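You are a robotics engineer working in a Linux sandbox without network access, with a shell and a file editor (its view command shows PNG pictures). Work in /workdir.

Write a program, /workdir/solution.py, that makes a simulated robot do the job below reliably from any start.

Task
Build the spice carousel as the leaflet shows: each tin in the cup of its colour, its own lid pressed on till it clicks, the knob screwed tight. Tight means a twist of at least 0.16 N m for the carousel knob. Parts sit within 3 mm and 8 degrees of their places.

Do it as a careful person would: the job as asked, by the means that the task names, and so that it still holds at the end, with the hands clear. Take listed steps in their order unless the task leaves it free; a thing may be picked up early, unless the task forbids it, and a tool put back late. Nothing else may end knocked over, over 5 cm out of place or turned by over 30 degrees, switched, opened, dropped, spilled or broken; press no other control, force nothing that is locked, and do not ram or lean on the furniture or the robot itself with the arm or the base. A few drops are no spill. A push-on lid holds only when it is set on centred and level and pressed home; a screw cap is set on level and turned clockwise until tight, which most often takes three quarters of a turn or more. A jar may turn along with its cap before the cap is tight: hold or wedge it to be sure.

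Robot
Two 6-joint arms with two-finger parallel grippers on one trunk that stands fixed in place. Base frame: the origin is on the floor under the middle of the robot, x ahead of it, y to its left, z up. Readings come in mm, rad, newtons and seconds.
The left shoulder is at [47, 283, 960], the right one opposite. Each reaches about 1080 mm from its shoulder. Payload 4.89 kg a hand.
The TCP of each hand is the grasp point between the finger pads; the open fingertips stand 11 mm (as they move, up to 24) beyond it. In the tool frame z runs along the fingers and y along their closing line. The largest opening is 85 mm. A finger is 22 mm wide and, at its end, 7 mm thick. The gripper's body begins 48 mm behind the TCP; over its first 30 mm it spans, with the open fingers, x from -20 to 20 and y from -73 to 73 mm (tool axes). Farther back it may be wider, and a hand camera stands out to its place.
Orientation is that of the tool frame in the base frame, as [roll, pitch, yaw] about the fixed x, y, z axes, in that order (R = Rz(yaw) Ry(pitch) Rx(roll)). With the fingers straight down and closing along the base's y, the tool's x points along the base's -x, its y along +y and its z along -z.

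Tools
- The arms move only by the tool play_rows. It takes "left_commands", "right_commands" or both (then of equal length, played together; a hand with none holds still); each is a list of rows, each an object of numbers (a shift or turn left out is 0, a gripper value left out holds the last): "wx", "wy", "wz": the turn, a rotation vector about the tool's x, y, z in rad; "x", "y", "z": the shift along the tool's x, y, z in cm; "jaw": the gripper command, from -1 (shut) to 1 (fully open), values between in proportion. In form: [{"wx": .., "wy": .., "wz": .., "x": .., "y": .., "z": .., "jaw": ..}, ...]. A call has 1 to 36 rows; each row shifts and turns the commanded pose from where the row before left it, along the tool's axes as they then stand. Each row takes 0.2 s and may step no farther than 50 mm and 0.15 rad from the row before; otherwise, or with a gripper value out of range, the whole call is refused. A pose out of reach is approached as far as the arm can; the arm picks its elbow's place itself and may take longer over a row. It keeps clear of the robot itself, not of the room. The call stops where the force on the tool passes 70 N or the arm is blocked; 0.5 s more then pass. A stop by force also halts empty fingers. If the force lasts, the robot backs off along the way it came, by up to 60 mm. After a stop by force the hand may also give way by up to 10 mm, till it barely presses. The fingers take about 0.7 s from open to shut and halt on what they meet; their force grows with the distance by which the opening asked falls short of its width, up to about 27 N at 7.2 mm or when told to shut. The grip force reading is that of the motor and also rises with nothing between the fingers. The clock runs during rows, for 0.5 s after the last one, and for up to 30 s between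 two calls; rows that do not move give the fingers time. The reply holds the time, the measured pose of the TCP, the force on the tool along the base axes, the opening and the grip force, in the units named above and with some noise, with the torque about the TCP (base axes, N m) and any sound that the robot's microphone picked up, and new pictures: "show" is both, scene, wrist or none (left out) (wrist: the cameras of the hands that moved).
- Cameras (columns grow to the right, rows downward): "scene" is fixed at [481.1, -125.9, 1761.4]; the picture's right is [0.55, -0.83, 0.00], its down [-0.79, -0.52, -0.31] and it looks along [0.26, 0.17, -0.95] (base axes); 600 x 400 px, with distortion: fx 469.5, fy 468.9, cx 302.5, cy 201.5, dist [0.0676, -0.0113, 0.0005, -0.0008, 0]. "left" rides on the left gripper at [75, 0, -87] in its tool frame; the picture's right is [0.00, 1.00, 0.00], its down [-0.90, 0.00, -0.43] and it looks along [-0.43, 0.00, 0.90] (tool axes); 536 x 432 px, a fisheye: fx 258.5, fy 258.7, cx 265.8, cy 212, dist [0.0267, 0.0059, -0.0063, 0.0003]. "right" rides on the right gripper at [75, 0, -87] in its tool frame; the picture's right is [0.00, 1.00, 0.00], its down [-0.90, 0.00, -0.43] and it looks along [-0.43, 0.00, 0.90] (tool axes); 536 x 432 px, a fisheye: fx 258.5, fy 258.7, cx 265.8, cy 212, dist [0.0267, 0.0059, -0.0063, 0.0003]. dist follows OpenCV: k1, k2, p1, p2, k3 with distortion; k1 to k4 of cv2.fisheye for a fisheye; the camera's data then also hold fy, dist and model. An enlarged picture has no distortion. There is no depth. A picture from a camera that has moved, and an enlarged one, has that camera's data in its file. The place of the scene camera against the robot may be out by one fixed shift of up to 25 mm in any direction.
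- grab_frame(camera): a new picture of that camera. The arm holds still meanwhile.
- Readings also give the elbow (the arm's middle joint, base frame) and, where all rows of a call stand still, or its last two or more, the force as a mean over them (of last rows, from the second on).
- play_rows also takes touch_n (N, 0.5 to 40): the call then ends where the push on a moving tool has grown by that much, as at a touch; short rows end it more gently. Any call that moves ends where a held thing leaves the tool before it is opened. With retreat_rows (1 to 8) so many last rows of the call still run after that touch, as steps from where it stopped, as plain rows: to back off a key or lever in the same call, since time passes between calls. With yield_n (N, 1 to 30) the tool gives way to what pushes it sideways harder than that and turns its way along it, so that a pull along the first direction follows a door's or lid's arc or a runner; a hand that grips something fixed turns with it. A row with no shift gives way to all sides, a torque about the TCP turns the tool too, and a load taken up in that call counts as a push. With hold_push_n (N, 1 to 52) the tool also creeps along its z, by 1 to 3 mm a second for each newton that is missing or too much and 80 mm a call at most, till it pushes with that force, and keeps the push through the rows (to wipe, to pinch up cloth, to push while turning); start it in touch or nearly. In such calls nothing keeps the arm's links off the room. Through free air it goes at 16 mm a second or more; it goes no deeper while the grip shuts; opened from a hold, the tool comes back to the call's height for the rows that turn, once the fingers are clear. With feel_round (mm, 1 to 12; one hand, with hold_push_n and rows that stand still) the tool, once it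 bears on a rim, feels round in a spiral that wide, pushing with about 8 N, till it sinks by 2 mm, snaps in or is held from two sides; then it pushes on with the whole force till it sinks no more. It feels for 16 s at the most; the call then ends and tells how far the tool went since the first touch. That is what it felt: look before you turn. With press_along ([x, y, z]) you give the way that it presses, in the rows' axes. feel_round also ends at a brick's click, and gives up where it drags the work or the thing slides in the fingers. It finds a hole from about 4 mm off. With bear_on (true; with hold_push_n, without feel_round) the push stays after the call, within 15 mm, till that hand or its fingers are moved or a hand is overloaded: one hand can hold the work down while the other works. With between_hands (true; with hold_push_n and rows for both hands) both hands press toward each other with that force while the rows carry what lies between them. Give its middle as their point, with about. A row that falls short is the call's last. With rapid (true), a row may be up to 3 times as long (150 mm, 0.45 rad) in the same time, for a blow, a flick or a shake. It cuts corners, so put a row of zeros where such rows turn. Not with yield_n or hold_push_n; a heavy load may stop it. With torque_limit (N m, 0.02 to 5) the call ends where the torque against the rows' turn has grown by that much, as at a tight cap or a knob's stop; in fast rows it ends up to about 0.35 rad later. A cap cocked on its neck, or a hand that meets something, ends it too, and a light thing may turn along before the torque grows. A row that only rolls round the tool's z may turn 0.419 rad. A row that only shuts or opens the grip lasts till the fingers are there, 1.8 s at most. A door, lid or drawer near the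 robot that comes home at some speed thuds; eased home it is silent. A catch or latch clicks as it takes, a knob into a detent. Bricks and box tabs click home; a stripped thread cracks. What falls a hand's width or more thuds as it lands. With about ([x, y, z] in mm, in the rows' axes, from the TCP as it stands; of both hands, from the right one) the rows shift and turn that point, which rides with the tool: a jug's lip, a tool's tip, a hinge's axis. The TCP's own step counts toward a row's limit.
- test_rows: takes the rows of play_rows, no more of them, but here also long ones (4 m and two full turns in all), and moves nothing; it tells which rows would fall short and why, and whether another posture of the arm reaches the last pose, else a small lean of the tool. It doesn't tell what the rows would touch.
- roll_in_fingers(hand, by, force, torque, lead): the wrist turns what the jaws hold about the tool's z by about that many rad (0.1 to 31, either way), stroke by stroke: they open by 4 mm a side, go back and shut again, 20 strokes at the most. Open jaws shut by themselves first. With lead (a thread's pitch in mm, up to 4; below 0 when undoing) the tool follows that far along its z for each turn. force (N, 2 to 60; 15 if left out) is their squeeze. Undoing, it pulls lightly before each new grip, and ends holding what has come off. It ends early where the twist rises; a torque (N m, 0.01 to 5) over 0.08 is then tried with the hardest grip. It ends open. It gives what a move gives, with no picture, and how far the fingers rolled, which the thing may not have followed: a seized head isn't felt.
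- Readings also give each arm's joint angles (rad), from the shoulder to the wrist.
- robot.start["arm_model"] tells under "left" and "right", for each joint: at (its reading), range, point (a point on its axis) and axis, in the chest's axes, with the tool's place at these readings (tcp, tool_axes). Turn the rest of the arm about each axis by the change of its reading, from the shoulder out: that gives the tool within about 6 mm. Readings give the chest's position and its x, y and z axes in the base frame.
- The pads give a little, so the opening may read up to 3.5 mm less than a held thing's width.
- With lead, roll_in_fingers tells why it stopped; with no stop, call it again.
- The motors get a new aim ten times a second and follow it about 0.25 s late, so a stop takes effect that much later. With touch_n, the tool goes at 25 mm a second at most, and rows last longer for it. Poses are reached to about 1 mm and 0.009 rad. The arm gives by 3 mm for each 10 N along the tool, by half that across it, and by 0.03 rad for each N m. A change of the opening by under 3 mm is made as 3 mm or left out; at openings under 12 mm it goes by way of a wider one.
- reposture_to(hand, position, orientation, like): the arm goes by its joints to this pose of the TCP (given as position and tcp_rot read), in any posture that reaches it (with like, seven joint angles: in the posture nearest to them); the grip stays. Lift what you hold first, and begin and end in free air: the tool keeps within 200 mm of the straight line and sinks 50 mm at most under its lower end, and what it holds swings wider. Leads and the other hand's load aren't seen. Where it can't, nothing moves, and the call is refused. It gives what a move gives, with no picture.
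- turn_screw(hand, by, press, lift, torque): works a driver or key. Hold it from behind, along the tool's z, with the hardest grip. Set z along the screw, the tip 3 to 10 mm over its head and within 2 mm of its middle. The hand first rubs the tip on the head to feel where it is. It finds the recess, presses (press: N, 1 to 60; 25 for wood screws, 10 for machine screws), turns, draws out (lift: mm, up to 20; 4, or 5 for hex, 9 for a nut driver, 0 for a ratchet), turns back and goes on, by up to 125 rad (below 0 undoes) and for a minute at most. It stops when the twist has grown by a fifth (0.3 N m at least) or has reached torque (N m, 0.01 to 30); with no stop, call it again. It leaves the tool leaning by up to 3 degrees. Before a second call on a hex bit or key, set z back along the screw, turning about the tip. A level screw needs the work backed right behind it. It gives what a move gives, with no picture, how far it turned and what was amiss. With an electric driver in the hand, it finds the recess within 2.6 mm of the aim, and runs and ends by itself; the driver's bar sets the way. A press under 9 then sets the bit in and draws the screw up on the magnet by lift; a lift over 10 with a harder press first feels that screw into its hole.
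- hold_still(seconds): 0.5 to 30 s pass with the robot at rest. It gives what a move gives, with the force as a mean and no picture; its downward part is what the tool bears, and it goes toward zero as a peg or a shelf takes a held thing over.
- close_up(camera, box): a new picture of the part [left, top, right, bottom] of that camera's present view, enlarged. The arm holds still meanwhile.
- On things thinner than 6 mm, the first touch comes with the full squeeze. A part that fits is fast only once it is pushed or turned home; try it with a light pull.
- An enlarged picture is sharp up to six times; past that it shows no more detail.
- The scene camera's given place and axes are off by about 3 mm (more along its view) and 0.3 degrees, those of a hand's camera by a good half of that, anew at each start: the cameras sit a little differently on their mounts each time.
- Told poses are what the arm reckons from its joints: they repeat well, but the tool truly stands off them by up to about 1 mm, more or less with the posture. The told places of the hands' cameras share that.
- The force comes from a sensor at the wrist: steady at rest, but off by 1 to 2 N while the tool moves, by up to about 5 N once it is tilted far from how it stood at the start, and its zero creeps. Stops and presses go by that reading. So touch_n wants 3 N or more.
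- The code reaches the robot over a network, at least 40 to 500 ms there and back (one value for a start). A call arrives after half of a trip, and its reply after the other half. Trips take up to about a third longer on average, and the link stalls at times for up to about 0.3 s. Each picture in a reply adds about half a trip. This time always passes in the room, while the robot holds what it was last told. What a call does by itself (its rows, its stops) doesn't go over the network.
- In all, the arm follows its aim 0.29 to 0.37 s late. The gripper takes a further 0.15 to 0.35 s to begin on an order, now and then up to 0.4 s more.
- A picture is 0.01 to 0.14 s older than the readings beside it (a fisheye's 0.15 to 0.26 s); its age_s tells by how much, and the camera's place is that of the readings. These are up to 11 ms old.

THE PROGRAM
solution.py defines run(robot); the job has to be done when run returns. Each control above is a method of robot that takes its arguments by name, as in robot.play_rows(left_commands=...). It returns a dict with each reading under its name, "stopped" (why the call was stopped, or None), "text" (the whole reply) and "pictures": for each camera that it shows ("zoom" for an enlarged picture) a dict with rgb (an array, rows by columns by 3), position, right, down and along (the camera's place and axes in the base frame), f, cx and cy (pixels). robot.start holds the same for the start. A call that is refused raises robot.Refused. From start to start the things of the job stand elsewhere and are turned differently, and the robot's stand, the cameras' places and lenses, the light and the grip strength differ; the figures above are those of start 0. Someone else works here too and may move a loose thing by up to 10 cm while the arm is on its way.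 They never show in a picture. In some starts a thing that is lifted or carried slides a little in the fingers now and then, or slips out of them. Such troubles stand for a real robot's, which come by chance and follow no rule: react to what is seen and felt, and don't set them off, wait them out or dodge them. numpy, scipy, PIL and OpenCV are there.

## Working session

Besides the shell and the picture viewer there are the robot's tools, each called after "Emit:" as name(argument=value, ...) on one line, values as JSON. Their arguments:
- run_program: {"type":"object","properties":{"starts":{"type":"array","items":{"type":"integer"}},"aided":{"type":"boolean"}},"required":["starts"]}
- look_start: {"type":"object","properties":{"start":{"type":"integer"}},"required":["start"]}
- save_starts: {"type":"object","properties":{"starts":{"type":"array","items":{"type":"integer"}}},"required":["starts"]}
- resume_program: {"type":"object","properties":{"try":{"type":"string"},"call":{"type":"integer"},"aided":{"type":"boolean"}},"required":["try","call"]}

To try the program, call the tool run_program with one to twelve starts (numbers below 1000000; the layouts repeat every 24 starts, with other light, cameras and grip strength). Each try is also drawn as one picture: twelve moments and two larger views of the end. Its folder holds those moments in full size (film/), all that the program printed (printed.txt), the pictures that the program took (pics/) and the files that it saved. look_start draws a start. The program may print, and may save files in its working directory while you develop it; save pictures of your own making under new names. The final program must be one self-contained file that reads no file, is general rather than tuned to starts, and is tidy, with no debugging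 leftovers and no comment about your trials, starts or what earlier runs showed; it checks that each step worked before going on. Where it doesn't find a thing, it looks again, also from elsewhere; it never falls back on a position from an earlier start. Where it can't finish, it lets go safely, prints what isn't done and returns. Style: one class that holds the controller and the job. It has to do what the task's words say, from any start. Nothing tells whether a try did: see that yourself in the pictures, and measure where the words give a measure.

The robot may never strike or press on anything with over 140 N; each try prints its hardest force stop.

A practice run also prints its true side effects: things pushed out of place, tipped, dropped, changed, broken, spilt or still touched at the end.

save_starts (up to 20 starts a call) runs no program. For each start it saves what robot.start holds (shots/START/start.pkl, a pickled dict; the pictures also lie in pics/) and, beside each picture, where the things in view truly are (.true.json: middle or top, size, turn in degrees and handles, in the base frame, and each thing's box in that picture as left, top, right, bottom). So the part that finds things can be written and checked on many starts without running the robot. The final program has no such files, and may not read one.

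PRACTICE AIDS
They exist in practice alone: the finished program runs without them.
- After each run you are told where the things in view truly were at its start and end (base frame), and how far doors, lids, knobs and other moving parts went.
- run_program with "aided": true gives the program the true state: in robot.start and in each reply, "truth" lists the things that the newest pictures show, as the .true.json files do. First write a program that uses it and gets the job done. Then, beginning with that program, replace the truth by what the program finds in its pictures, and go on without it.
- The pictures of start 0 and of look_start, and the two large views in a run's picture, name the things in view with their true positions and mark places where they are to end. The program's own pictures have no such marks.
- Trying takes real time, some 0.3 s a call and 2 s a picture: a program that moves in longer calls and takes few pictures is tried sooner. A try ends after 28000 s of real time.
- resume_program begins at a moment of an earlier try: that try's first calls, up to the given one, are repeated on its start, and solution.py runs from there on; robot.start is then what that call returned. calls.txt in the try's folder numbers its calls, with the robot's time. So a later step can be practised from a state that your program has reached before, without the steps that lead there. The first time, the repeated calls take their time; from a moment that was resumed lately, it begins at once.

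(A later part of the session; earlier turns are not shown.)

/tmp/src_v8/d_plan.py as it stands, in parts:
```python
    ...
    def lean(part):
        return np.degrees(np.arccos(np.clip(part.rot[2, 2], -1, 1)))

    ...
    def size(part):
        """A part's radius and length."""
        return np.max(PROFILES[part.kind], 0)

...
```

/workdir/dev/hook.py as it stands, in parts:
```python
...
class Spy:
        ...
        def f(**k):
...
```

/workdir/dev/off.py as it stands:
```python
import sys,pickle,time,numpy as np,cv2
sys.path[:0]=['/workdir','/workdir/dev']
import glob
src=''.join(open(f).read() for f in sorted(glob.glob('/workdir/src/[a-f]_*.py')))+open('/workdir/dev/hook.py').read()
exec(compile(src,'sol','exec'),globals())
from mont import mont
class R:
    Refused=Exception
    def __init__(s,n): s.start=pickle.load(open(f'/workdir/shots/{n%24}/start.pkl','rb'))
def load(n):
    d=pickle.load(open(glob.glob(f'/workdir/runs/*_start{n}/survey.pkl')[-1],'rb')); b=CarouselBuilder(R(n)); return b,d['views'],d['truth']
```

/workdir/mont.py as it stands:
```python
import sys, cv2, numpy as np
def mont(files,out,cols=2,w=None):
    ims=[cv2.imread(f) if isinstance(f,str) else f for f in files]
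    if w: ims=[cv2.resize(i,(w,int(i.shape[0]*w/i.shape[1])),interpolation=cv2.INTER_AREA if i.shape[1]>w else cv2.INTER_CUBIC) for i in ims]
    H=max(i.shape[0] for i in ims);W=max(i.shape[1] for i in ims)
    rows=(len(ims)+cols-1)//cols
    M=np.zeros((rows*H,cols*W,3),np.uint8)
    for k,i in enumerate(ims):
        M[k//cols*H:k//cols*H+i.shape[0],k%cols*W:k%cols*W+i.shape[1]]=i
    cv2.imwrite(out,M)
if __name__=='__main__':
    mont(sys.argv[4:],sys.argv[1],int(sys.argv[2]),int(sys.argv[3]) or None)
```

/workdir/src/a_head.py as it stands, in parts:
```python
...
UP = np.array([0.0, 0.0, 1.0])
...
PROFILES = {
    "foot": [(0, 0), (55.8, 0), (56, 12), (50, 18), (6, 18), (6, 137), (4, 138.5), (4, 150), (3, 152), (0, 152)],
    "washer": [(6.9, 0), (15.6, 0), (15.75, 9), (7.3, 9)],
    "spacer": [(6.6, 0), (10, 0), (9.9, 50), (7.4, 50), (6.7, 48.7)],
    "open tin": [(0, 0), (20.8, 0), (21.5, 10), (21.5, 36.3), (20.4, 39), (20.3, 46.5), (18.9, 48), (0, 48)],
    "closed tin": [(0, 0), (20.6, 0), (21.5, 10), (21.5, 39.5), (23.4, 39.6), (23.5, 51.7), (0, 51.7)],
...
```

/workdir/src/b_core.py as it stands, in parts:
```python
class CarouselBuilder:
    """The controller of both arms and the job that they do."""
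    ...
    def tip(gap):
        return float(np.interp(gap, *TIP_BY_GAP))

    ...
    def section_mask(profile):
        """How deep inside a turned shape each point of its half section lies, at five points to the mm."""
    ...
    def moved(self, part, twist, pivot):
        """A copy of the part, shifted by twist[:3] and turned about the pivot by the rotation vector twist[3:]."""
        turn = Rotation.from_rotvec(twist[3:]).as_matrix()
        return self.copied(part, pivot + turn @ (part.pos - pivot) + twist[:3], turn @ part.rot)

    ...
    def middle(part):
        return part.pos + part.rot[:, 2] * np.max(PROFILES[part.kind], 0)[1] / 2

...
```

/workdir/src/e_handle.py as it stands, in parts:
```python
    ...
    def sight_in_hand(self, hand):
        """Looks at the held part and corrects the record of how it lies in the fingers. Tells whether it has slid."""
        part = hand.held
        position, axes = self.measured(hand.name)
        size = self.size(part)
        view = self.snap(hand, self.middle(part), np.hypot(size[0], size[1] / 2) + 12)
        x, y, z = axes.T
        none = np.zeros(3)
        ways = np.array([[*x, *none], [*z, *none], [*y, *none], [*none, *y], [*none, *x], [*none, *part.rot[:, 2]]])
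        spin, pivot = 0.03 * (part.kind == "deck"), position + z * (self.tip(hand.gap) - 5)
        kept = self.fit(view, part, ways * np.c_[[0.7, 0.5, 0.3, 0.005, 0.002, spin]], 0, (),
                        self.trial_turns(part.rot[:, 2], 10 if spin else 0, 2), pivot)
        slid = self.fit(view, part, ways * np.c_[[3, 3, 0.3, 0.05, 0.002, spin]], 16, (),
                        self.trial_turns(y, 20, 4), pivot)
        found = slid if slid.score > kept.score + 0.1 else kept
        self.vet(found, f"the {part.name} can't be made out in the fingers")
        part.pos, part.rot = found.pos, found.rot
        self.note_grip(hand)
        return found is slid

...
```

```bash
cd /workdir && cat > dev/t23.py <<'EOF'
from off import *
D='runs/039_start200/'
rng=np.random.default_rng(0); offs=[(0,0)]+[tuple(o) for o in rng.uniform(-1.6,1.6,(5,2))]
for n in (52,70,88,130,35,108,112):
    line=[]
    for search in (0,1.4,2.1):
        errs=[]; slids=0
        for dx,dz in offs:
            v,s,hn,T=pickle.load(open(D+f'hand{n}.pkl','rb')); b=CarouselBuilder.__new__(CarouselBuilder); vars(b).update(pickle.loads(s)); b.complaints=Counter()
            b.sections=globals().setdefault('SEC',None) or globals().update(SEC={k:b.section_mask(p) for k,p in PROFILES.items()}) or SEC
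            h=b.hands[hn]; p=h.held; pos,ax=v.tool; v.origin=pos+ax@(h.camera_at+h.camera_shift); p.pos=p.pos+ax@[dx,0,dz]
            b.snap=lambda *a:v; f=b.fit
            b.fit=lambda view,part,fr,se,*a:f(view,part,fr,se or search,*a)
            try: slids+=b.sight_in_hand(h)
            except RuntimeError: slids+=10
            errs.append(np.linalg.norm(b.middle(p)-T[p.name]['centre']))
        line.append(f'{search}: slid {slids} err {np.mean(errs):.1f}/{np.max(errs):.1f}')
    print(n,p.name,' | '.join(line),flush=True)
EOF
time python3 dev/t23.py
```

```text
52 washer 0: slid 1 err 1.0/1.5 | 1.4: slid 0 err 0.6/0.7 | 2.1: slid 0 err 1.8/3.8
70 herb deck 0: slid 2 err 1.3/1.4 | 1.4: slid 0 err 1.4/1.4 | 2.1: slid 0 err 1.4/1.5
88 purple tin 0: slid 3 err 0.6/1.0 | 1.4: slid 0 err 0.4/0.6 | 2.1: slid 0 err 0.4/0.6
130 teal tin 0: slid 1 err 1.2/1.9 | 1.4: slid 0 err 1.0/1.2 | 2.1: slid 0 err 1.0/1.2
35 foot 0: slid 4 err 1.0/1.5 | 1.4: slid 0 err 1.0/2.1 | 2.1: slid 0 err 1.8/2.8
108 green tin 0: slid 5 err 5.1/7.8 | 1.4: slid 0 err 1.2/1.6 | 2.1: slid 0 err 1.4/1.6
112 green tin 0: slid 2 err 5.5/13.9 | 1.4: slid 0 err 1.2/1.8 | 2.1: slid 0 err 0.9/1.4
real	0m26.564s
user	0m26.608s
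sys	0m0.602s
```

```bash
cd /workdir && cat > dev/t24.py <<'EOF'
from off import *
D='runs/039_start200/'
SEC={k:CarouselBuilder.section_mask(p) for k,p in PROFILES.items()}
for n in (52,70,88,130,35,108):
    line=[]
    for search in (0,1.4):
        out=[]
        for deg,dz in ((2,0),(-3,0),(5,0),(-8,0),(0,3),(4,-4)):
            v,s,hn,T=pickle.load(open(D+f'hand{n}.pkl','rb')); b=CarouselBuilder.__new__(CarouselBuilder); vars(b).update(pickle.loads(s)); b.complaints=Counter(); b.sections=SEC
            h=b.hands[hn]; p=h.held; pos,ax=v.tool; v.origin=pos+ax@(h.camera_at+h.camera_shift)
            q=b.moved(p,np.r_[ax[:,2]*dz,ax[:,1]*np.radians(deg)],pos+ax[:,2]*(b.tip(h.gap)-5)); p.pos,p.rot=q.pos,q.rot
            b.snap=lambda *a:v; f=b.fit
            b.fit=lambda view,part,fr,se,*a:f(view,part,fr,se or search,*a)
            try: sl=b.sight_in_hand(h)
            except RuntimeError: sl=9
            out.append(f"{int(sl)}:{np.linalg.norm(p.pos+UP*b.size(p)[1]/2-T[p.name]['centre']):.1f}mm/{b.lean(p):.0f}°")
        print(n,p.name,search,' '.join(out),flush=True)
EOF
time python3 dev/t24.py
```

```text
52 washer 0 1:1.2mm/0° 1:1.3mm/0° 1:1.3mm/0° 1:1.3mm/0° 1:1.5mm/0° 1:1.3mm/0°
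52 washer 1.4 1:1.2mm/0° 1:1.3mm/0° 1:1.3mm/0° 1:1.3mm/0° 0:1.4mm/0° 1:1.3mm/0°
70 herb deck 0 1:1.5mm/0° 1:1.4mm/0° 1:1.4mm/0° 1:1.3mm/0° 1:1.4mm/0° 1:1.4mm/0°
70 herb deck 1.4 1:1.5mm/0° 1:1.4mm/0° 1:1.4mm/0° 1:1.3mm/0° 1:1.4mm/0° 1:1.4mm/0°
88 purple tin 0 1:0.4mm/0° 1:0.5mm/0° 1:0.5mm/0° 1:0.5mm/0° 1:0.4mm/0° 1:0.5mm/0°
88 purple tin 1.4 1:0.4mm/0° 1:0.5mm/0° 1:0.5mm/0° 1:0.5mm/0° 0:1.0mm/0° 1:0.5mm/0°
130 teal tin 0 1:0.9mm/0° 0:3.3mm/3° 0:2.1mm/5° 1:0.9mm/0° 1:0.9mm/0° 1:0.9mm/0°
130 teal tin 1.4 1:0.9mm/0° 0:4.4mm/3° 0:1.9mm/5° 1:0.9mm/0° 1:0.9mm/0° 1:0.9mm/0°
35 foot 0 1:2.1mm/2° 1:1.5mm/1° 1:1.5mm/1° 1:0.8mm/0° 1:1.4mm/1° 1:1.4mm/1°
35 foot 1.4 1:2.1mm/2° 1:1.5mm/1° 1:1.5mm/1° 1:0.8mm/0° 1:1.4mm/1° 1:1.4mm/1°
108 green tin 0 1:1.5mm/0° 1:1.5mm/0° 1:1.5mm/0° 1:7.0mm/4° 1:1.5mm/0° 1:1.6mm/0°
108 green tin 1.4 1:1.5mm/0° 1:1.5mm/0° 1:1.5mm/0° 1:7.0mm/4° 1:1.5mm/0° 1:1.6mm/0°
real	0m14.131s
user	0m14.228s
sys	0m0.368s
```

```bash
cd /workdir && python3 - <<'EOF'
f='src/e_handle.py'; s=open(f).read()
a="[[0.7, 0.5, 0.3, 0.005, 0.002, spin]], 0, (),"
assert s.count(a)==1
open(f,'w').write(s.replace(a,"[[0.7, 0.5, 0.3, 0.005, 0.002, spin]], 1.4, (),"))
EOF
./build.sh && awk 'length>120' solution.py | wc -l && python3 -m pyflakes solution.py 2>/dev/null; cp solution.py /tmp/final_v7.py; rm -rf /tmp/src_v9; cp -r src /tmp/src_v9; md5sum solution.py
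```

```text
0
280c1b47277a07de987e02c88ecf1c07  solution.py
```

Emit:
run_program(starts=[200,204,205,206,207,208,209,210,211,212,213,214])

```text
start 200: the program ran to its end; ended at 913 s after 325 calls; force stops 0; side effects: none; picture: runs/040_start200/film.png
truly, at the start (base frame, mm): carousel foot middle [868.0, -13.0, 816.0], turned -91.0 degrees; thrust washer middle [653.0, -53.0, 744.0], turned 124.0 degrees; spacer tube middle [694.0, -91.0, 765.0], turned 88.0 degrees; herb deck middle [895.0, -219.0, 755.0], turned -76.0 degrees; thyme tin middle [726.0, 158.0, 764.0], turned -149.0 degrees; sage tin middle [737.0, -326.0, 766.0], turned -120.0 degrees; basil tin middle [721.0, -180.0, 766.0], turned 3.0 degrees; spice deck middle [889.0, 217.0, 755.0], turned -82.0 degrees; chili tin middle [791.0, 114.0, 764.0], turned -170.0 degrees; annatto tin middle [733.0, 294.0, 764.0], turned -169.0 degrees; mustard tin middle [676.0, -282.0, 766.0], turned 118.0 degrees; green tin lid middle [735.0, 55.0, 746.0], turned -137.0 degrees; red tin lid middle [654.0, 132.0, 746.0], turned -123.0 degrees; orange tin lid middle [643.0, 248.0, 746.0], turned -169.0 degrees; carousel knob middle [633.0, -205.0, 754.0], turned 140.0 degrees; thumb nut middle [700.0, 454.0, 751.0], turned -91.0 degrees
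truly, at the end (base frame, mm): carousel foot middle [786.0, -46.0, 816.0], turned -97.0 degrees; thrust washer middle [787.0, -46.0, 762.0], turned 119.0 degrees; spacer tube middle [786.0, -46.0, 822.0], turned 84.0 degrees; herb deck middle [787.0, -46.0, 782.0], turned -71.0 degrees; thyme tin middle [747.0, -60.0, 797.0], turned -153.0 degrees; sage tin middle [819.0, -73.0, 799.0], turned 45.0 degrees; basil tin middle [795.0, -4.0, 799.0], turned -1.0 degrees; spice deck middle [786.0, -46.0, 862.0], turned -68.0 degrees; chili tin middle [779.0, -87.0, 877.0], turned -173.0 degrees; annatto tin middle [824.0, -30.0, 877.0], turned -173.0 degrees; mustard tin middle [752.0, -19.0, 879.0], turned 115.0 degrees; green tin lid middle [747.0, -60.0, 819.0], turned 178.0 degrees; red tin lid middle [779.0, -87.0, 899.0], turned -127.0 degrees; orange tin lid middle [824.0, -30.0, 899.0], turned -175.0 degrees; carousel knob middle [786.0, -46.0, 910.0], turned 158.0 degrees; thumb nut middle [700.0, 454.0, 751.0], turned -91.0 degrees
The knob bears a twist of 0.26 N m.
The carousel is built.

start 204: the program ran to its end; ended at 907 s after 360 calls; force stops 0; side effects: none; picture: runs/040_start204/film.png
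truly, at the start (base frame, mm): carousel foot middle [868.0, -84.0, 816.0], turned -91.0 degrees; thrust washer middle [670.0, -199.0, 744.0], turned 108.0 degrees; spacer tube middle [623.0, -238.0, 765.0], turned 77.0 degrees; herb deck middle [895.0, -290.0, 755.0], turned -76.0 degrees; thyme tin middle [741.0, 75.0, 764.0], turned -76.0 degrees; sage tin middle [711.0, -264.0, 766.0], turned -115.0 degrees; basil tin middle [660.0, -102.0, 766.0], turned -70.0 degrees; spice deck middle [880.0, 148.0, 755.0], turned -65.0 degrees; chili tin middle [798.0, 26.0, 764.0], turned 104.0 degrees; annatto tin middle [765.0, 246.0, 764.0], turned -140.0 degrees; mustard tin middle [742.0, -154.0, 766.0], turned 85.0 degrees; green tin lid middle [700.0, -3.0, 746.0], turned 1.0 degrees; red tin lid middle [683.0, 300.0, 746.0], turned -158.0 degrees; orange tin lid middle [701.0, 180.0, 746.0], turned -109.0 degrees; carousel knob middle [663.0, -378.0, 754.0], turned 1.0 degrees; thumb nut middle [700.0, 384.0, 751.0], turned -91.0 degrees
truly, at the end (base frame, mm): carousel foot middle [805.0, -75.0, 816.0], turned -103.0 degrees; thrust washer middle [806.0, -75.0, 762.0], turned 135.0 degrees; spacer tube middle [805.0, -75.0, 822.0], turned 64.0 degrees; herb deck middle [806.0, -75.0, 782.0], turned -88.0 degrees; thyme tin middle [765.0, -76.0, 797.0], turned -95.0 degrees; sage tin middle [829.0, -111.0, 799.0], turned -127.0 degrees; basil tin middle [826.0, -38.0, 799.0], turned -82.0 degrees; spice deck middle [805.0, -75.0, 862.0], turned -87.0 degrees; chili tin middle [785.0, -112.0, 877.0], turned 92.0 degrees; annatto tin middle [846.0, -72.0, 877.0], turned -153.0 degrees; mustard tin middle [783.0, -39.0, 879.0], turned 54.0 degrees; green tin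 lid middle [765.0, -76.0, 819.0], turned -12.0 degrees; red tin lid middle [785.0, -112.0, 899.0], turned -169.0 degrees; orange tin lid middle [846.0, -72.0, 899.0], turned -121.0 degrees; carousel knob middle [805.0, -75.0, 910.0], turned -10.0 degrees; thumb nut middle [700.0, 384.0, 751.0], turned -91.0 degrees
Mishap at the step with the green tin: the green tin is not where it was seen.
The knob bears a twist of 0.29 N m.
The carousel is built.

start 205: the program ran to its end; ended at 930 s after 396 calls; force stops 0; side effects: none; picture: runs/040_start205/film.png
truly, at the start (base frame, mm): carousel foot middle [839.0, -76.0, 816.0], turned -98.0 degrees; thrust washer middle [781.0, -268.0, 744.0], turned 38.0 degrees; spacer tube middle [735.0, -207.0, 765.0], turned -52.0 degrees; herb deck middle [907.0, -320.0, 755.0], turned -52.0 degrees; thyme tin middle [708.0, 128.0, 764.0], turned -68.0 degrees; sage tin middle [657.0, -90.0, 766.0], turned -8.0 degrees; basil tin middle [665.0, -236.0, 766.0], turned -1.0 degrees; spice deck middle [898.0, 138.0, 755.0], turned -68.0 degrees; chili tin middle [749.0, 53.0, 764.0], turned -56.0 degrees; annatto tin middle [771.0, 203.0, 764.0], turned 15.0 degrees; mustard tin middle [773.0, -366.0, 766.0], turned -8.0 degrees; green tin lid middle [687.0, 13.0, 746.0], turned 40.0 degrees; red tin lid middle [638.0, 177.0, 746.0], turned -83.0 degrees; orange tin lid middle [684.0, 273.0, 746.0], turned 125.0 degrees; carousel knob middle [663.0, -370.0, 754.0], turned -17.0 degrees; thumb nut middle [700.0, 384.0, 751.0], turned -91.0 degrees
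truly, at the end (base frame, mm): carousel foot middle [767.0, -64.0, 816.0], turned -120.0 degrees; thrust washer middle [767.0, -64.0, 762.0], turned 46.0 degrees; spacer tube middle [767.0, -64.0, 822.0], turned -74.0 degrees; herb deck middle [768.0, -65.0, 782.0], turned -64.0 degrees; thyme tin middle [731.0, -83.0, 797.0], turned -85.0 degrees; sage tin middle [803.0, -88.0, 799.0], turned -37.0 degrees; basil tin middle [771.0, -23.0, 799.0], turned -13.0 degrees; spice deck middle [766.0, -64.0, 862.0], turned -63.0 degrees; chili tin middle [764.0, -105.0, 877.0], turned -74.0 degrees; annatto tin middle [803.0, -46.0, 877.0], turned 6.0 degrees; mustard tin middle [731.0, -42.0, 879.0], turned -28.0 degrees; green tin lid middle [731.0, -83.0, 819.0], turned 44.0 degrees; red tin lid middle [764.0, -105.0, 899.0], turned -103.0 degrees; orange tin lid middle [803.0, -46.0, 899.0], turned 105.0 degrees; carousel knob middle [767.0, -64.0, 910.0], turned -27.0 degrees; thumb nut middle [700.0, 384.0, 751.0], turned -91.0 degrees
Mishap at the step with the teal tin: the teal tin is not where it was seen.
Mishap at the step with the orange tin: the orange tin slipped out of the fingers.
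The knob bears a twist of 0.27 N m.
The carousel is built.

start 206: the program ran to its end; ended at 852 s after 371 calls; force stops 0; side effects: none; picture: runs/040_start206/film.png
truly, at the start (base frame, mm): carousel foot middle [903.0, 93.0, 816.0], turned -91.0 degrees; thrust washer middle [698.0, -93.0, 744.0], turned 27.0 degrees; spacer tube middle [746.0, 68.0, 765.0], turned -48.0 degrees; herb deck middle [937.0, -138.0, 755.0], turned -143.0 degrees; thyme tin middle [767.0, 445.0, 764.0], turned 127.0 degrees; sage tin middle [698.0, -207.0, 766.0], turned -122.0 degrees; basil tin middle [784.0, 27.0, 766.0], turned 129.0 degrees; spice deck middle [936.0, 308.0, 755.0], turned -74.0 degrees; chili tin middle [749.0, 162.0, 764.0], turned -66.0 degrees; annatto tin middle [748.0, 339.0, 764.0], turned 42.0 degrees; mustard tin middle [753.0, -124.0, 766.0], turned -135.0 degrees; green tin lid middle [810.0, 221.0, 746.0], turned 47.0 degrees; red tin lid middle [697.0, 233.0, 746.0], turned -142.0 degrees; orange tin lid middle [656.0, 304.0, 746.0], turned -49.0 degrees; carousel knob middle [843.0, -58.0, 754.0], turned 70.0 degrees; thumb nut middle [736.0, 560.0, 751.0], turned -91.0 degrees
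truly, at the end (base frame, mm): carousel foot middle [768.0, 39.0, 816.0], turned -110.0 degrees; thrust washer middle [768.0, 39.0, 762.0], turned 9.0 degrees; spacer tube middle [768.0, 40.0, 822.0], turned -65.0 degrees; herb deck middle [769.0, 39.0, 782.0], turned -130.0 degrees; thyme tin middle [737.0, 65.0, 797.0], turned 111.0 degrees; sage tin middle [762.0, -3.0, 799.0], turned -139.0 degrees; basil tin middle [808.0, 54.0, 799.0], turned 163.0 degrees; spice deck middle [768.0, 40.0, 862.0], turned -129.0 degrees; chili tin middle [729.0, 25.0, 877.0], turned -52.0 degrees; annatto tin middle [800.0, 13.0, 877.0], turned 26.0 degrees; mustard tin middle [775.0, 81.0, 879.0], turned -151.0 degrees; green tin lid middle [737.0, 65.0, 819.0], turned 30.0 degrees; red tin lid middle [729.0, 25.0, 899.0], turned -158.0 degrees; orange tin lid middle [800.0, 13.0, 899.0], turned -67.0 degrees; carousel knob middle [768.0, 39.0, 910.0], turned -23.0 degrees; thumb nut middle [736.0, 560.0, 751.0], turned -91.0 degrees
The knob bears a twist of 0.30 N m.
The carousel is built.

start 207: the program ran to its end; ended at 786 s after 325 calls; force stops 0; side effects: none; picture: runs/040_start207/film.png
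truly, at the start (base frame, mm): carousel foot middle [857.0, 113.0, 816.0], turned -110.0 degrees; thrust washer middle [661.0, 97.0, 744.0], turned -154.0 degrees; spacer tube middle [636.0, -51.0, 765.0], turned -66.0 degrees; herb deck middle [895.0, -77.0, 755.0], turned -76.0 degrees; thyme tin middle [802.0, 255.0, 764.0], turned 111.0 degrees; sage tin middle [677.0, -109.0, 766.0], turned 43.0 degrees; basil tin middle [715.0, 35.0, 766.0], turned 130.0 degrees; spice deck middle [846.0, 386.0, 755.0], turned -40.0 degrees; chili tin middle [722.0, 284.0, 764.0], turned -64.0 degrees; annatto tin middle [729.0, 491.0, 764.0], turned -15.0 degrees; mustard tin middle [734.0, -41.0, 766.0], turned 141.0 degrees; green tin lid middle [658.0, 230.0, 746.0], turned 166.0 degrees; red tin lid middle [730.0, 161.0, 746.0], turned 9.0 degrees; orange tin lid middle [668.0, 403.0, 746.0], turned -83.0 degrees; carousel knob middle [720.0, -168.0, 754.0], turned -77.0 degrees; thumb nut middle [700.0, 596.0, 751.0], turned -91.0 degrees
truly, at the end (base frame, mm): carousel foot middle [817.0, 79.0, 816.0], turned -130.0 degrees; thrust washer middle [817.0, 79.0, 762.0], turned -173.0 degrees; spacer tube middle [816.0, 79.0, 822.0], turned -86.0 degrees; herb deck middle [817.0, 79.0, 782.0], turned -74.0 degrees; thyme tin middle [777.0, 68.0, 797.0], turned 92.0 degrees; sage tin middle [848.0, 50.0, 799.0], turned 24.0 degrees; basil tin middle [827.0, 119.0, 799.0], turned 102.0 degrees; spice deck middle [816.0, 79.0, 862.0], turned -78.0 degrees; chili tin middle [802.0, 40.0, 877.0], turned -85.0 degrees; annatto tin middle [856.0, 88.0, 877.0], turned -34.0 degrees; mustard tin middle [788.0, 110.0, 879.0], turned 121.0 degrees; green tin lid middle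 [777.0, 68.0, 819.0], turned 147.0 degrees; red tin lid middle [802.0, 40.0, 899.0], turned -21.0 degrees; orange tin lid middle [856.0, 88.0, 899.0], turned -102.0 degrees; carousel knob middle [817.0, 79.0, 910.0], turned -140.0 degrees; thumb nut middle [700.0, 596.0, 751.0], turned -91.0 degrees
The knob bears a twist of 0.26 N m.
The carousel is built.

start 208: the program ran to its end; ended at 894 s after 379 calls; force stops 0; side effects: none; picture: runs/040_start208/film.png
truly, at the start (base frame, mm): carousel foot middle [868.0, -84.0, 816.0], turned -91.0 degrees; thrust washer middle [661.0, -53.0, 744.0], turned 87.0 degrees; spacer tube middle [734.0, 61.0, 765.0], turned 110.0 degrees; herb deck middle [895.0, -289.0, 755.0], turned -76.0 degrees; thyme tin middle [811.0, 48.0, 764.0], turned 166.0 degrees; sage tin middle [650.0, -232.0, 766.0], turned 2.0 degrees; basil tin middle [771.0, -186.0, 766.0], turned -63.0 degrees; spice deck middle [906.0, 147.0, 755.0], turned -56.0 degrees; chili tin middle [739.0, -33.0, 764.0], turned -106.0 degrees; annatto tin middle [755.0, 235.0, 764.0], turned 43.0 degrees; mustard tin middle [705.0, -352.0, 766.0], turned 62.0 degrees; green tin lid middle [720.0, -126.0, 746.0], turned 162.0 degrees; red tin lid middle [658.0, 209.0, 746.0], turned 77.0 degrees; orange tin lid middle [671.0, 88.0, 746.0], turned -102.0 degrees; carousel knob middle [781.0, -381.0, 754.0], turned 37.0 degrees; thumb nut middle [700.0, 384.0, 751.0], turned -91.0 degrees
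truly, at the end (base frame, mm): carousel foot middle [823.0, -83.0, 816.0], turned -94.0 degrees; thrust washer middle [822.0, -83.0, 762.0], turned 82.0 degrees; spacer tube middle [823.0, -82.0, 822.0], turned 106.0 degrees; herb deck middle [822.0, -82.0, 782.0], turned -76.0 degrees; thyme tin middle [782.0, -93.0, 797.0], turned 172.0 degrees; sage tin middle [851.0, -113.0, 799.0], turned -2.0 degrees; basil tin middle [833.0, -43.0, 799.0], turned -66.0 degrees; spice deck middle [822.0, -83.0, 862.0], turned -76.0 degrees; chili tin middle [811.0, -123.0, 877.0], turned -120.0 degrees; annatto tin middle [863.0, -73.0, 877.0], turned 38.0 degrees; mustard tin middle [792.0, -53.0, 879.0], turned 58.0 degrees; green tin lid middle [782.0, -93.0, 819.0], turned 158.0 degrees; red tin lid middle [811.0, -123.0, 899.0], turned 75.0 degrees; orange tin lid middle [863.0, -73.0, 899.0], turned -106.0 degrees; carousel knob middle [823.0, -83.0, 910.0], turned -11.0 degrees; thumb nut middle [700.0, 384.0, 751.0], turned -91.0 degrees
Mishap at the step with the herb deck: the herb deck is not where it was seen.
The knob bears a twist of 0.29 N m.
The carousel is built.

start 209: the program ran to its end; ended at 802 s after 321 calls; force stops 0; side effects: none; picture: runs/040_start209/film.png
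truly, at the start (base frame, mm): carousel foot middle [868.0, 128.0, 816.0], turned -91.0 degrees; thrust washer middle [630.0, 15.0, 744.0], turned 67.0 degrees; spacer tube middle [805.0, -32.0, 765.0], turned 170.0 degrees; herb deck middle [907.0, -114.0, 755.0], turned 129.0 degrees; thyme tin middle [740.0, 298.0, 764.0], turned -24.0 degrees; sage tin middle [718.0, 211.0, 766.0], turned 63.0 degrees; basil tin middle [696.0, 87.0, 766.0], turned -77.0 degrees; spice deck middle [895.0, 354.0, 755.0], turned -73.0 degrees; chili tin middle [767.0, 17.0, 764.0], turned -127.0 degrees; annatto tin middle [760.0, 456.0, 764.0], turned -43.0 degrees; mustard tin middle [723.0, -65.0, 766.0], turned -73.0 degrees; green tin lid middle [636.0, 263.0, 746.0], turned 67.0 degrees; red tin lid middle [725.0, 529.0, 746.0], turned 124.0 degrees; orange tin lid middle [707.0, 370.0, 746.0], turned -139.0 degrees; carousel knob middle [628.0, 154.0, 754.0], turned -37.0 degrees; thumb nut middle [700.0, 596.0, 751.0], turned -91.0 degrees
truly, at the end (base frame, mm): carousel foot middle [794.0, 121.0, 816.0], turned -103.0 degrees; thrust washer middle [794.0, 121.0, 762.0], turned 55.0 degrees; spacer tube middle [794.0, 121.0, 822.0], turned 159.0 degrees; herb deck middle [794.0, 121.0, 782.0], turned 168.0 degrees; thyme tin middle [803.0, 161.0, 797.0], turned -35.0 degrees; sage tin middle [755.0, 107.0, 799.0], turned 51.0 degrees; basil tin middle [825.0, 93.0, 799.0], turned -90.0 degrees; spice deck middle [794.0, 121.0, 862.0], turned 171.0 degrees; chili tin middle [763.0, 148.0, 877.0], turned -135.0 degrees; annatto tin middle [788.0, 81.0, 877.0], turned -50.0 degrees; mustard tin middle [834.0, 136.0, 879.0], turned -82.0 degrees; green tin lid middle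 [803.0, 161.0, 819.0], turned 57.0 degrees; red tin lid middle [763.0, 148.0, 899.0], turned 116.0 degrees; orange tin lid middle [788.0, 81.0, 899.0], turned -148.0 degrees; carousel knob middle [794.0, 121.0, 910.0], turned 12.0 degrees; thumb nut middle [700.0, 596.0, 751.0], turned -91.0 degrees
The knob bears a twist of 0.29 N m.
The carousel is built.

start 210: the program ran to its end; ended at 829 s after 329 calls; force stops 0; side effects: none; picture: runs/040_start210/film.png
truly, at the start (base frame, mm): carousel foot middle [868.0, -13.0, 816.0], turned -91.0 degrees; thrust washer middle [655.0, -258.0, 744.0], turned -55.0 degrees; spacer tube middle [815.0, -105.0, 765.0], turned -51.0 degrees; herb deck middle [895.0, -219.0, 755.0], turned -76.0 degrees; thyme tin middle [775.0, 124.0, 764.0], turned -120.0 degrees; sage tin middle [750.0, -282.0, 766.0], turned -92.0 degrees; basil tin middle [763.0, -136.0, 766.0], turned -126.0 degrees; spice deck middle [901.0, 213.0, 755.0], turned -70.0 degrees; chili tin middle [734.0, 46.0, 764.0], turned -61.0 degrees; annatto tin middle [757.0, 348.0, 764.0], turned -70.0 degrees; mustard tin middle [662.0, -28.0, 766.0], turned 28.0 degrees; green tin lid middle [623.0, 70.0, 746.0], turned -79.0 degrees; red tin lid middle [685.0, 277.0, 746.0], turned -77.0 degrees; orange tin lid middle [719.0, 184.0, 746.0], turned -35.0 degrees; carousel knob middle [682.0, -112.0, 754.0], turned 76.0 degrees; thumb nut middle [700.0, 454.0, 751.0], turned -91.0 degrees
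truly, at the end (base frame, mm): carousel foot middle [810.0, -15.0, 816.0], turned -101.0 degrees; thrust washer middle [809.0, -15.0, 762.0], turned -66.0 degrees; spacer tube middle [810.0, -16.0, 822.0], turned -61.0 degrees; herb deck middle [810.0, -15.0, 782.0], turned -75.0 degrees; thyme tin middle [770.0, -27.0, 797.0], turned -128.0 degrees; sage tin middle [840.0, -44.0, 799.0], turned -102.0 degrees; basil tin middle [821.0, 26.0, 799.0], turned -135.0 degrees; spice deck middle [809.0, -16.0, 862.0], turned -74.0 degrees; chili tin middle [798.0, -56.0, 877.0], turned -72.0 degrees; annatto tin middle [849.0, -5.0, 877.0], turned -82.0 degrees; mustard tin middle [779.0, 13.0, 879.0], turned 17.0 degrees; green tin lid middle [770.0, -27.0, 819.0], turned -79.0 degrees; red tin lid middle [798.0, -56.0, 899.0], turned -87.0 degrees; orange tin lid middle [849.0, -5.0, 899.0], turned -43.0 degrees; carousel knob middle [810.0, -15.0, 910.0], turned 95.0 degrees; thumb nut middle [700.0, 454.0, 751.0], turned -91.0 degrees
The knob bears a twist of 0.27 N m.
The carousel is built.

start 211: the program ran to its end; ended at 1016 s after 428 calls; force stops 0; side effects: none; picture: runs/040_start211/film.png
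truly, at the start (base frame, mm): carousel foot middle [838.0, 126.0, 816.0], turned -95.0 degrees; thrust washer middle [604.0, -108.0, 744.0], turned -134.0 degrees; spacer tube middle [635.0, -67.0, 765.0], turned 169.0 degrees; herb deck middle [864.0, -164.0, 755.0], turned -90.0 degrees; thyme tin middle [767.0, -17.0, 764.0], turned -163.0 degrees; sage tin middle [652.0, -157.0, 766.0], turned 80.0 degrees; basil tin middle [677.0, -1.0, 766.0], turned 67.0 degrees; spice deck middle [893.0, 344.0, 755.0], turned -136.0 degrees; chili tin middle [672.0, 416.0, 764.0], turned -100.0 degrees; annatto tin middle [628.0, 92.0, 764.0], turned 133.0 degrees; mustard tin middle [722.0, -94.0, 766.0], turned -92.0 degrees; green tin lid middle [714.0, 236.0, 746.0], turned 168.0 degrees; red tin lid middle [785.0, 419.0, 746.0], turned -25.0 degrees; orange tin lid middle [651.0, 303.0, 746.0], turned -77.0 degrees; carousel knob middle [721.0, -220.0, 754.0], turned 123.0 degrees; thumb nut middle [665.0, 560.0, 751.0], turned -91.0 degrees
truly, at the end (base frame, mm): carousel foot middle [743.0, 93.0, 816.0], turned -100.0 degrees; thrust washer middle [744.0, 93.0, 762.0], turned -118.0 degrees; spacer tube middle [743.0, 93.0, 822.0], turned 31.0 degrees; herb deck middle [744.0, 94.0, 782.0], turned -54.0 degrees; thyme tin middle [710.0, 69.0, 797.0], turned -168.0 degrees; sage tin middle [782.0, 76.0, 799.0], turned 77.0 degrees; basil tin middle [740.0, 135.0, 799.0], turned 60.0 degrees; spice deck middle [743.0, 93.0, 862.0], turned -52.0 degrees; chili tin middle [749.0, 52.0, 877.0], turned -103.0 degrees; annatto tin middle [777.0, 119.0, 877.0], turned 126.0 degrees; mustard tin middle [704.0, 109.0, 879.0], turned -95.0 degrees; green tin lid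 middle [710.0, 69.0, 819.0], turned -176.0 degrees; red tin lid middle [749.0, 52.0, 899.0], turned -28.0 degrees; orange tin lid middle [777.0, 119.0, 899.0], turned -81.0 degrees; carousel knob middle [743.0, 93.0, 910.0], turned -12.0 degrees; thumb nut middle [665.0, 560.0, 751.0], turned -91.0 degrees
Mishap at the step with the spacer: the spacer slipped out of the fingers.
The knob bears a twist of 0.26 N m.
The carousel is built.

start 212: the program ran to its end; ended at 984 s after 372 calls; force stops 0; side effects: none; picture: runs/040_start212/film.png
truly, at the start (base frame, mm): carousel foot middle [868.0, -13.0, 816.0], turned -91.0 degrees; thrust washer middle [665.0, -165.0, 744.0], turned 63.0 degrees; spacer tube middle [782.0, -94.0, 765.0], turned 145.0 degrees; herb deck middle [895.0, -219.0, 755.0], turned -76.0 degrees; thyme tin middle [820.0, 111.0, 764.0], turned -121.0 degrees; sage tin middle [729.0, -275.0, 766.0], turned -79.0 degrees; basil tin middle [705.0, 19.0, 766.0], turned -143.0 degrees; spice deck middle [914.0, 204.0, 755.0], turned -49.0 degrees; chili tin middle [648.0, -75.0, 764.0], turned 165.0 degrees; annatto tin middle [813.0, 316.0, 764.0], turned 126.0 degrees; mustard tin middle [745.0, -194.0, 766.0], turned -73.0 degrees; green tin lid middle [735.0, 86.0, 746.0], turned -45.0 degrees; red tin lid middle [666.0, 313.0, 746.0], turned -134.0 degrees; orange tin lid middle [684.0, 139.0, 746.0], turned -85.0 degrees; carousel knob middle [640.0, -257.0, 754.0], turned 51.0 degrees; thumb nut middle [700.0, 454.0, 751.0], turned -91.0 degrees
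truly, at the end (base frame, mm): carousel foot middle [804.0, -5.0, 816.0], turned -103.0 degrees; thrust washer middle [804.0, -5.0, 762.0], turned 72.0 degrees; spacer tube middle [803.0, -6.0, 822.0], turned 135.0 degrees; herb deck middle [804.0, -5.0, 782.0], turned -76.0 degrees; thyme tin middle [763.0, -15.0, 797.0], turned -81.0 degrees; sage tin middle [833.0, -34.0, 799.0], turned -89.0 degrees; basil tin middle [816.0, 36.0, 799.0], turned -153.0 degrees; spice deck middle [803.0, -5.0, 862.0], turned -73.0 degrees; chili tin middle [793.0, -45.0, 877.0], turned 158.0 degrees; annatto tin middle [843.0, 7.0, 877.0], turned 118.0 degrees; mustard tin middle [773.0, 25.0, 879.0], turned -81.0 degrees; green tin lid middle [763.0, -15.0, 819.0], turned -62.0 degrees; red tin lid middle [793.0, -45.0, 899.0], turned -147.0 degrees; orange tin lid middle [843.0, 7.0, 899.0], turned -95.0 degrees; carousel knob middle [804.0, -5.0, 910.0], turned 24.0 degrees; thumb nut middle [700.0, 454.0, 751.0], turned -91.0 degrees
Mishap at the step with the green lid: the fingers missed the green lid.
The knob bears a twist of 0.27 N m.
The carousel is built.

start 213: the program ran to its end; ended at 787 s after 328 calls; force stops 0; side effects: none; picture: runs/040_start213/film.png
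truly, at the start (base frame, mm): carousel foot middle [832.0, 22.0, 816.0], turned -91.0 degrees; thrust washer middle [688.0, -50.0, 744.0], turned -30.0 degrees; spacer tube middle [607.0, -90.0, 765.0], turned -158.0 degrees; herb deck middle [859.0, -183.0, 755.0], turned -76.0 degrees; thyme tin middle [716.0, 293.0, 764.0], turned 48.0 degrees; sage tin middle [703.0, -230.0, 766.0], turned -102.0 degrees; basil tin middle [583.0, 78.0, 766.0], turned 42.0 degrees; spice deck middle [866.0, 227.0, 755.0], turned -76.0 degrees; chili tin middle [728.0, 98.0, 764.0], turned -53.0 degrees; annatto tin middle [643.0, 346.0, 764.0], turned -150.0 degrees; mustard tin middle [746.0, -105.0, 766.0], turned -93.0 degrees; green tin lid middle [646.0, 168.0, 746.0], turned -18.0 degrees; red tin lid middle [602.0, 233.0, 746.0], turned -15.0 degrees; orange tin lid middle [786.0, 366.0, 746.0], turned 91.0 degrees; carousel knob middle [632.0, -146.0, 754.0], turned 42.0 degrees; thumb nut middle [665.0, 490.0, 751.0], turned -91.0 degrees
truly, at the end (base frame, mm): carousel foot middle [784.0, 2.0, 816.0], turned -127.0 degrees; thrust washer middle [783.0, 2.0, 762.0], turned -68.0 degrees; spacer tube middle [784.0, 2.0, 822.0], turned 166.0 degrees; herb deck middle [785.0, 2.0, 782.0], turned -60.0 degrees; thyme tin middle [748.0, -20.0, 797.0], turned 4.0 degrees; sage tin middle [822.0, -19.0, 799.0], turned -136.0 degrees; basil tin middle [784.0, 43.0, 799.0], turned 8.0 degrees; spice deck middle [783.0, 2.0, 862.0], turned -60.0 degrees; chili tin middle [784.0, -40.0, 877.0], turned -90.0 degrees; annatto tin middle [819.0, 23.0, 877.0], turned 155.0 degrees; mustard tin middle [747.0, 21.0, 879.0], turned -128.0 degrees; green tin lid middle [748.0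, -20.0, 819.0], turned -74.0 degrees; red tin lid middle [784.0, -40.0, 899.0], turned -51.0 degrees; orange tin lid middle [819.0, 23.0, 899.0], turned 55.0 degrees; carousel knob middle [784.0, 2.0, 910.0], turned -44.0 degrees; thumb nut middle [665.0, 490.0, 751.0], turned -91.0 degrees
The knob bears a twist of 0.26 N m.
The carousel is built.

start 214: the program ran to its end; ended at 810 s after 325 calls; force stops 0; side effects: none; picture: runs/040_start214/film.png
truly, at the start (base frame, mm): carousel foot middle [925.0, -29.0, 816.0], turned -60.0 degrees; thrust washer middle [721.0, -130.0, 744.0], turned 157.0 degrees; spacer tube middle [759.0, -66.0, 765.0], turned 17.0 degrees; herb deck middle [930.0, -254.0, 755.0], turned -76.0 degrees; thyme tin middle [691.0, -4.0, 764.0], turned 171.0 degrees; sage tin middle [673.0, -247.0, 766.0], turned 152.0 degrees; basil tin middle [818.0, -149.0, 766.0], turned 106.0 degrees; spice deck middle [917.0, 205.0, 755.0], turned -56.0 degrees; chili tin middle [743.0, 102.0, 764.0], turned 155.0 degrees; annatto tin middle [709.0, 326.0, 764.0], turned 134.0 degrees; mustard tin middle [776.0, -284.0, 766.0], turned -111.0 degrees; green tin lid middle [737.0, 209.0, 746.0], turned 172.0 degrees; red tin lid middle [791.0, 274.0, 746.0], turned -47.0 degrees; orange tin lid middle [686.0, 144.0, 746.0], turned -131.0 degrees; carousel knob middle [713.0, -341.0, 754.0], turned -89.0 degrees; thumb nut middle [736.0, 419.0, 751.0], turned -91.0 degrees
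truly, at the end (base frame, mm): carousel foot middle [798.0, 21.0, 816.0], turned -69.0 degrees; thrust washer middle [797.0, 21.0, 762.0], turned 148.0 degrees; spacer tube middle [797.0, 21.0, 822.0], turned 9.0 degrees; herb deck middle [798.0, 21.0, 782.0], turned -73.0 degrees; thyme tin middle [759.0, 9.0, 797.0], turned 164.0 degrees; sage tin middle [829.0, -8.0, 799.0], turned 145.0 degrees; basil tin middle [809.0, 62.0, 799.0], turned 99.0 degrees; spice deck middle [797.0, 21.0, 862.0], turned -73.0 degrees; chili tin middle [787.0, -19.0, 877.0], turned 146.0 degrees; annatto tin middle [836.0, 34.0, 877.0], turned 127.0 degrees; mustard tin middle [766.0, 49.0, 879.0], turned -118.0 degrees; green tin lid middle [759.0, 9.0, 819.0], turned 164.0 degrees; red tin lid middle [787.0, -19.0, 899.0], turned -54.0 degrees; orange tin lid middle [836.0, 34.0, 899.0], turned -139.0 degrees; carousel knob middle [798.0, 21.0, 910.0], turned -135.0 degrees; thumb nut middle [736.0, 419.0, 751.0], turned -91.0 degrees
The knob bears a twist of 0.33 N m.
The carousel is built.
```

```bash
cd /workdir && python3 mont.py /tmp/end40.png 4 400 $(for n in 200 204 205 206 207 208 209 210 211 212 213 214; do ls runs/040_start$n/film/11_*.png; done) && cmp solution.py /tmp/final_v7.py && echo same
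```

```text
same
```

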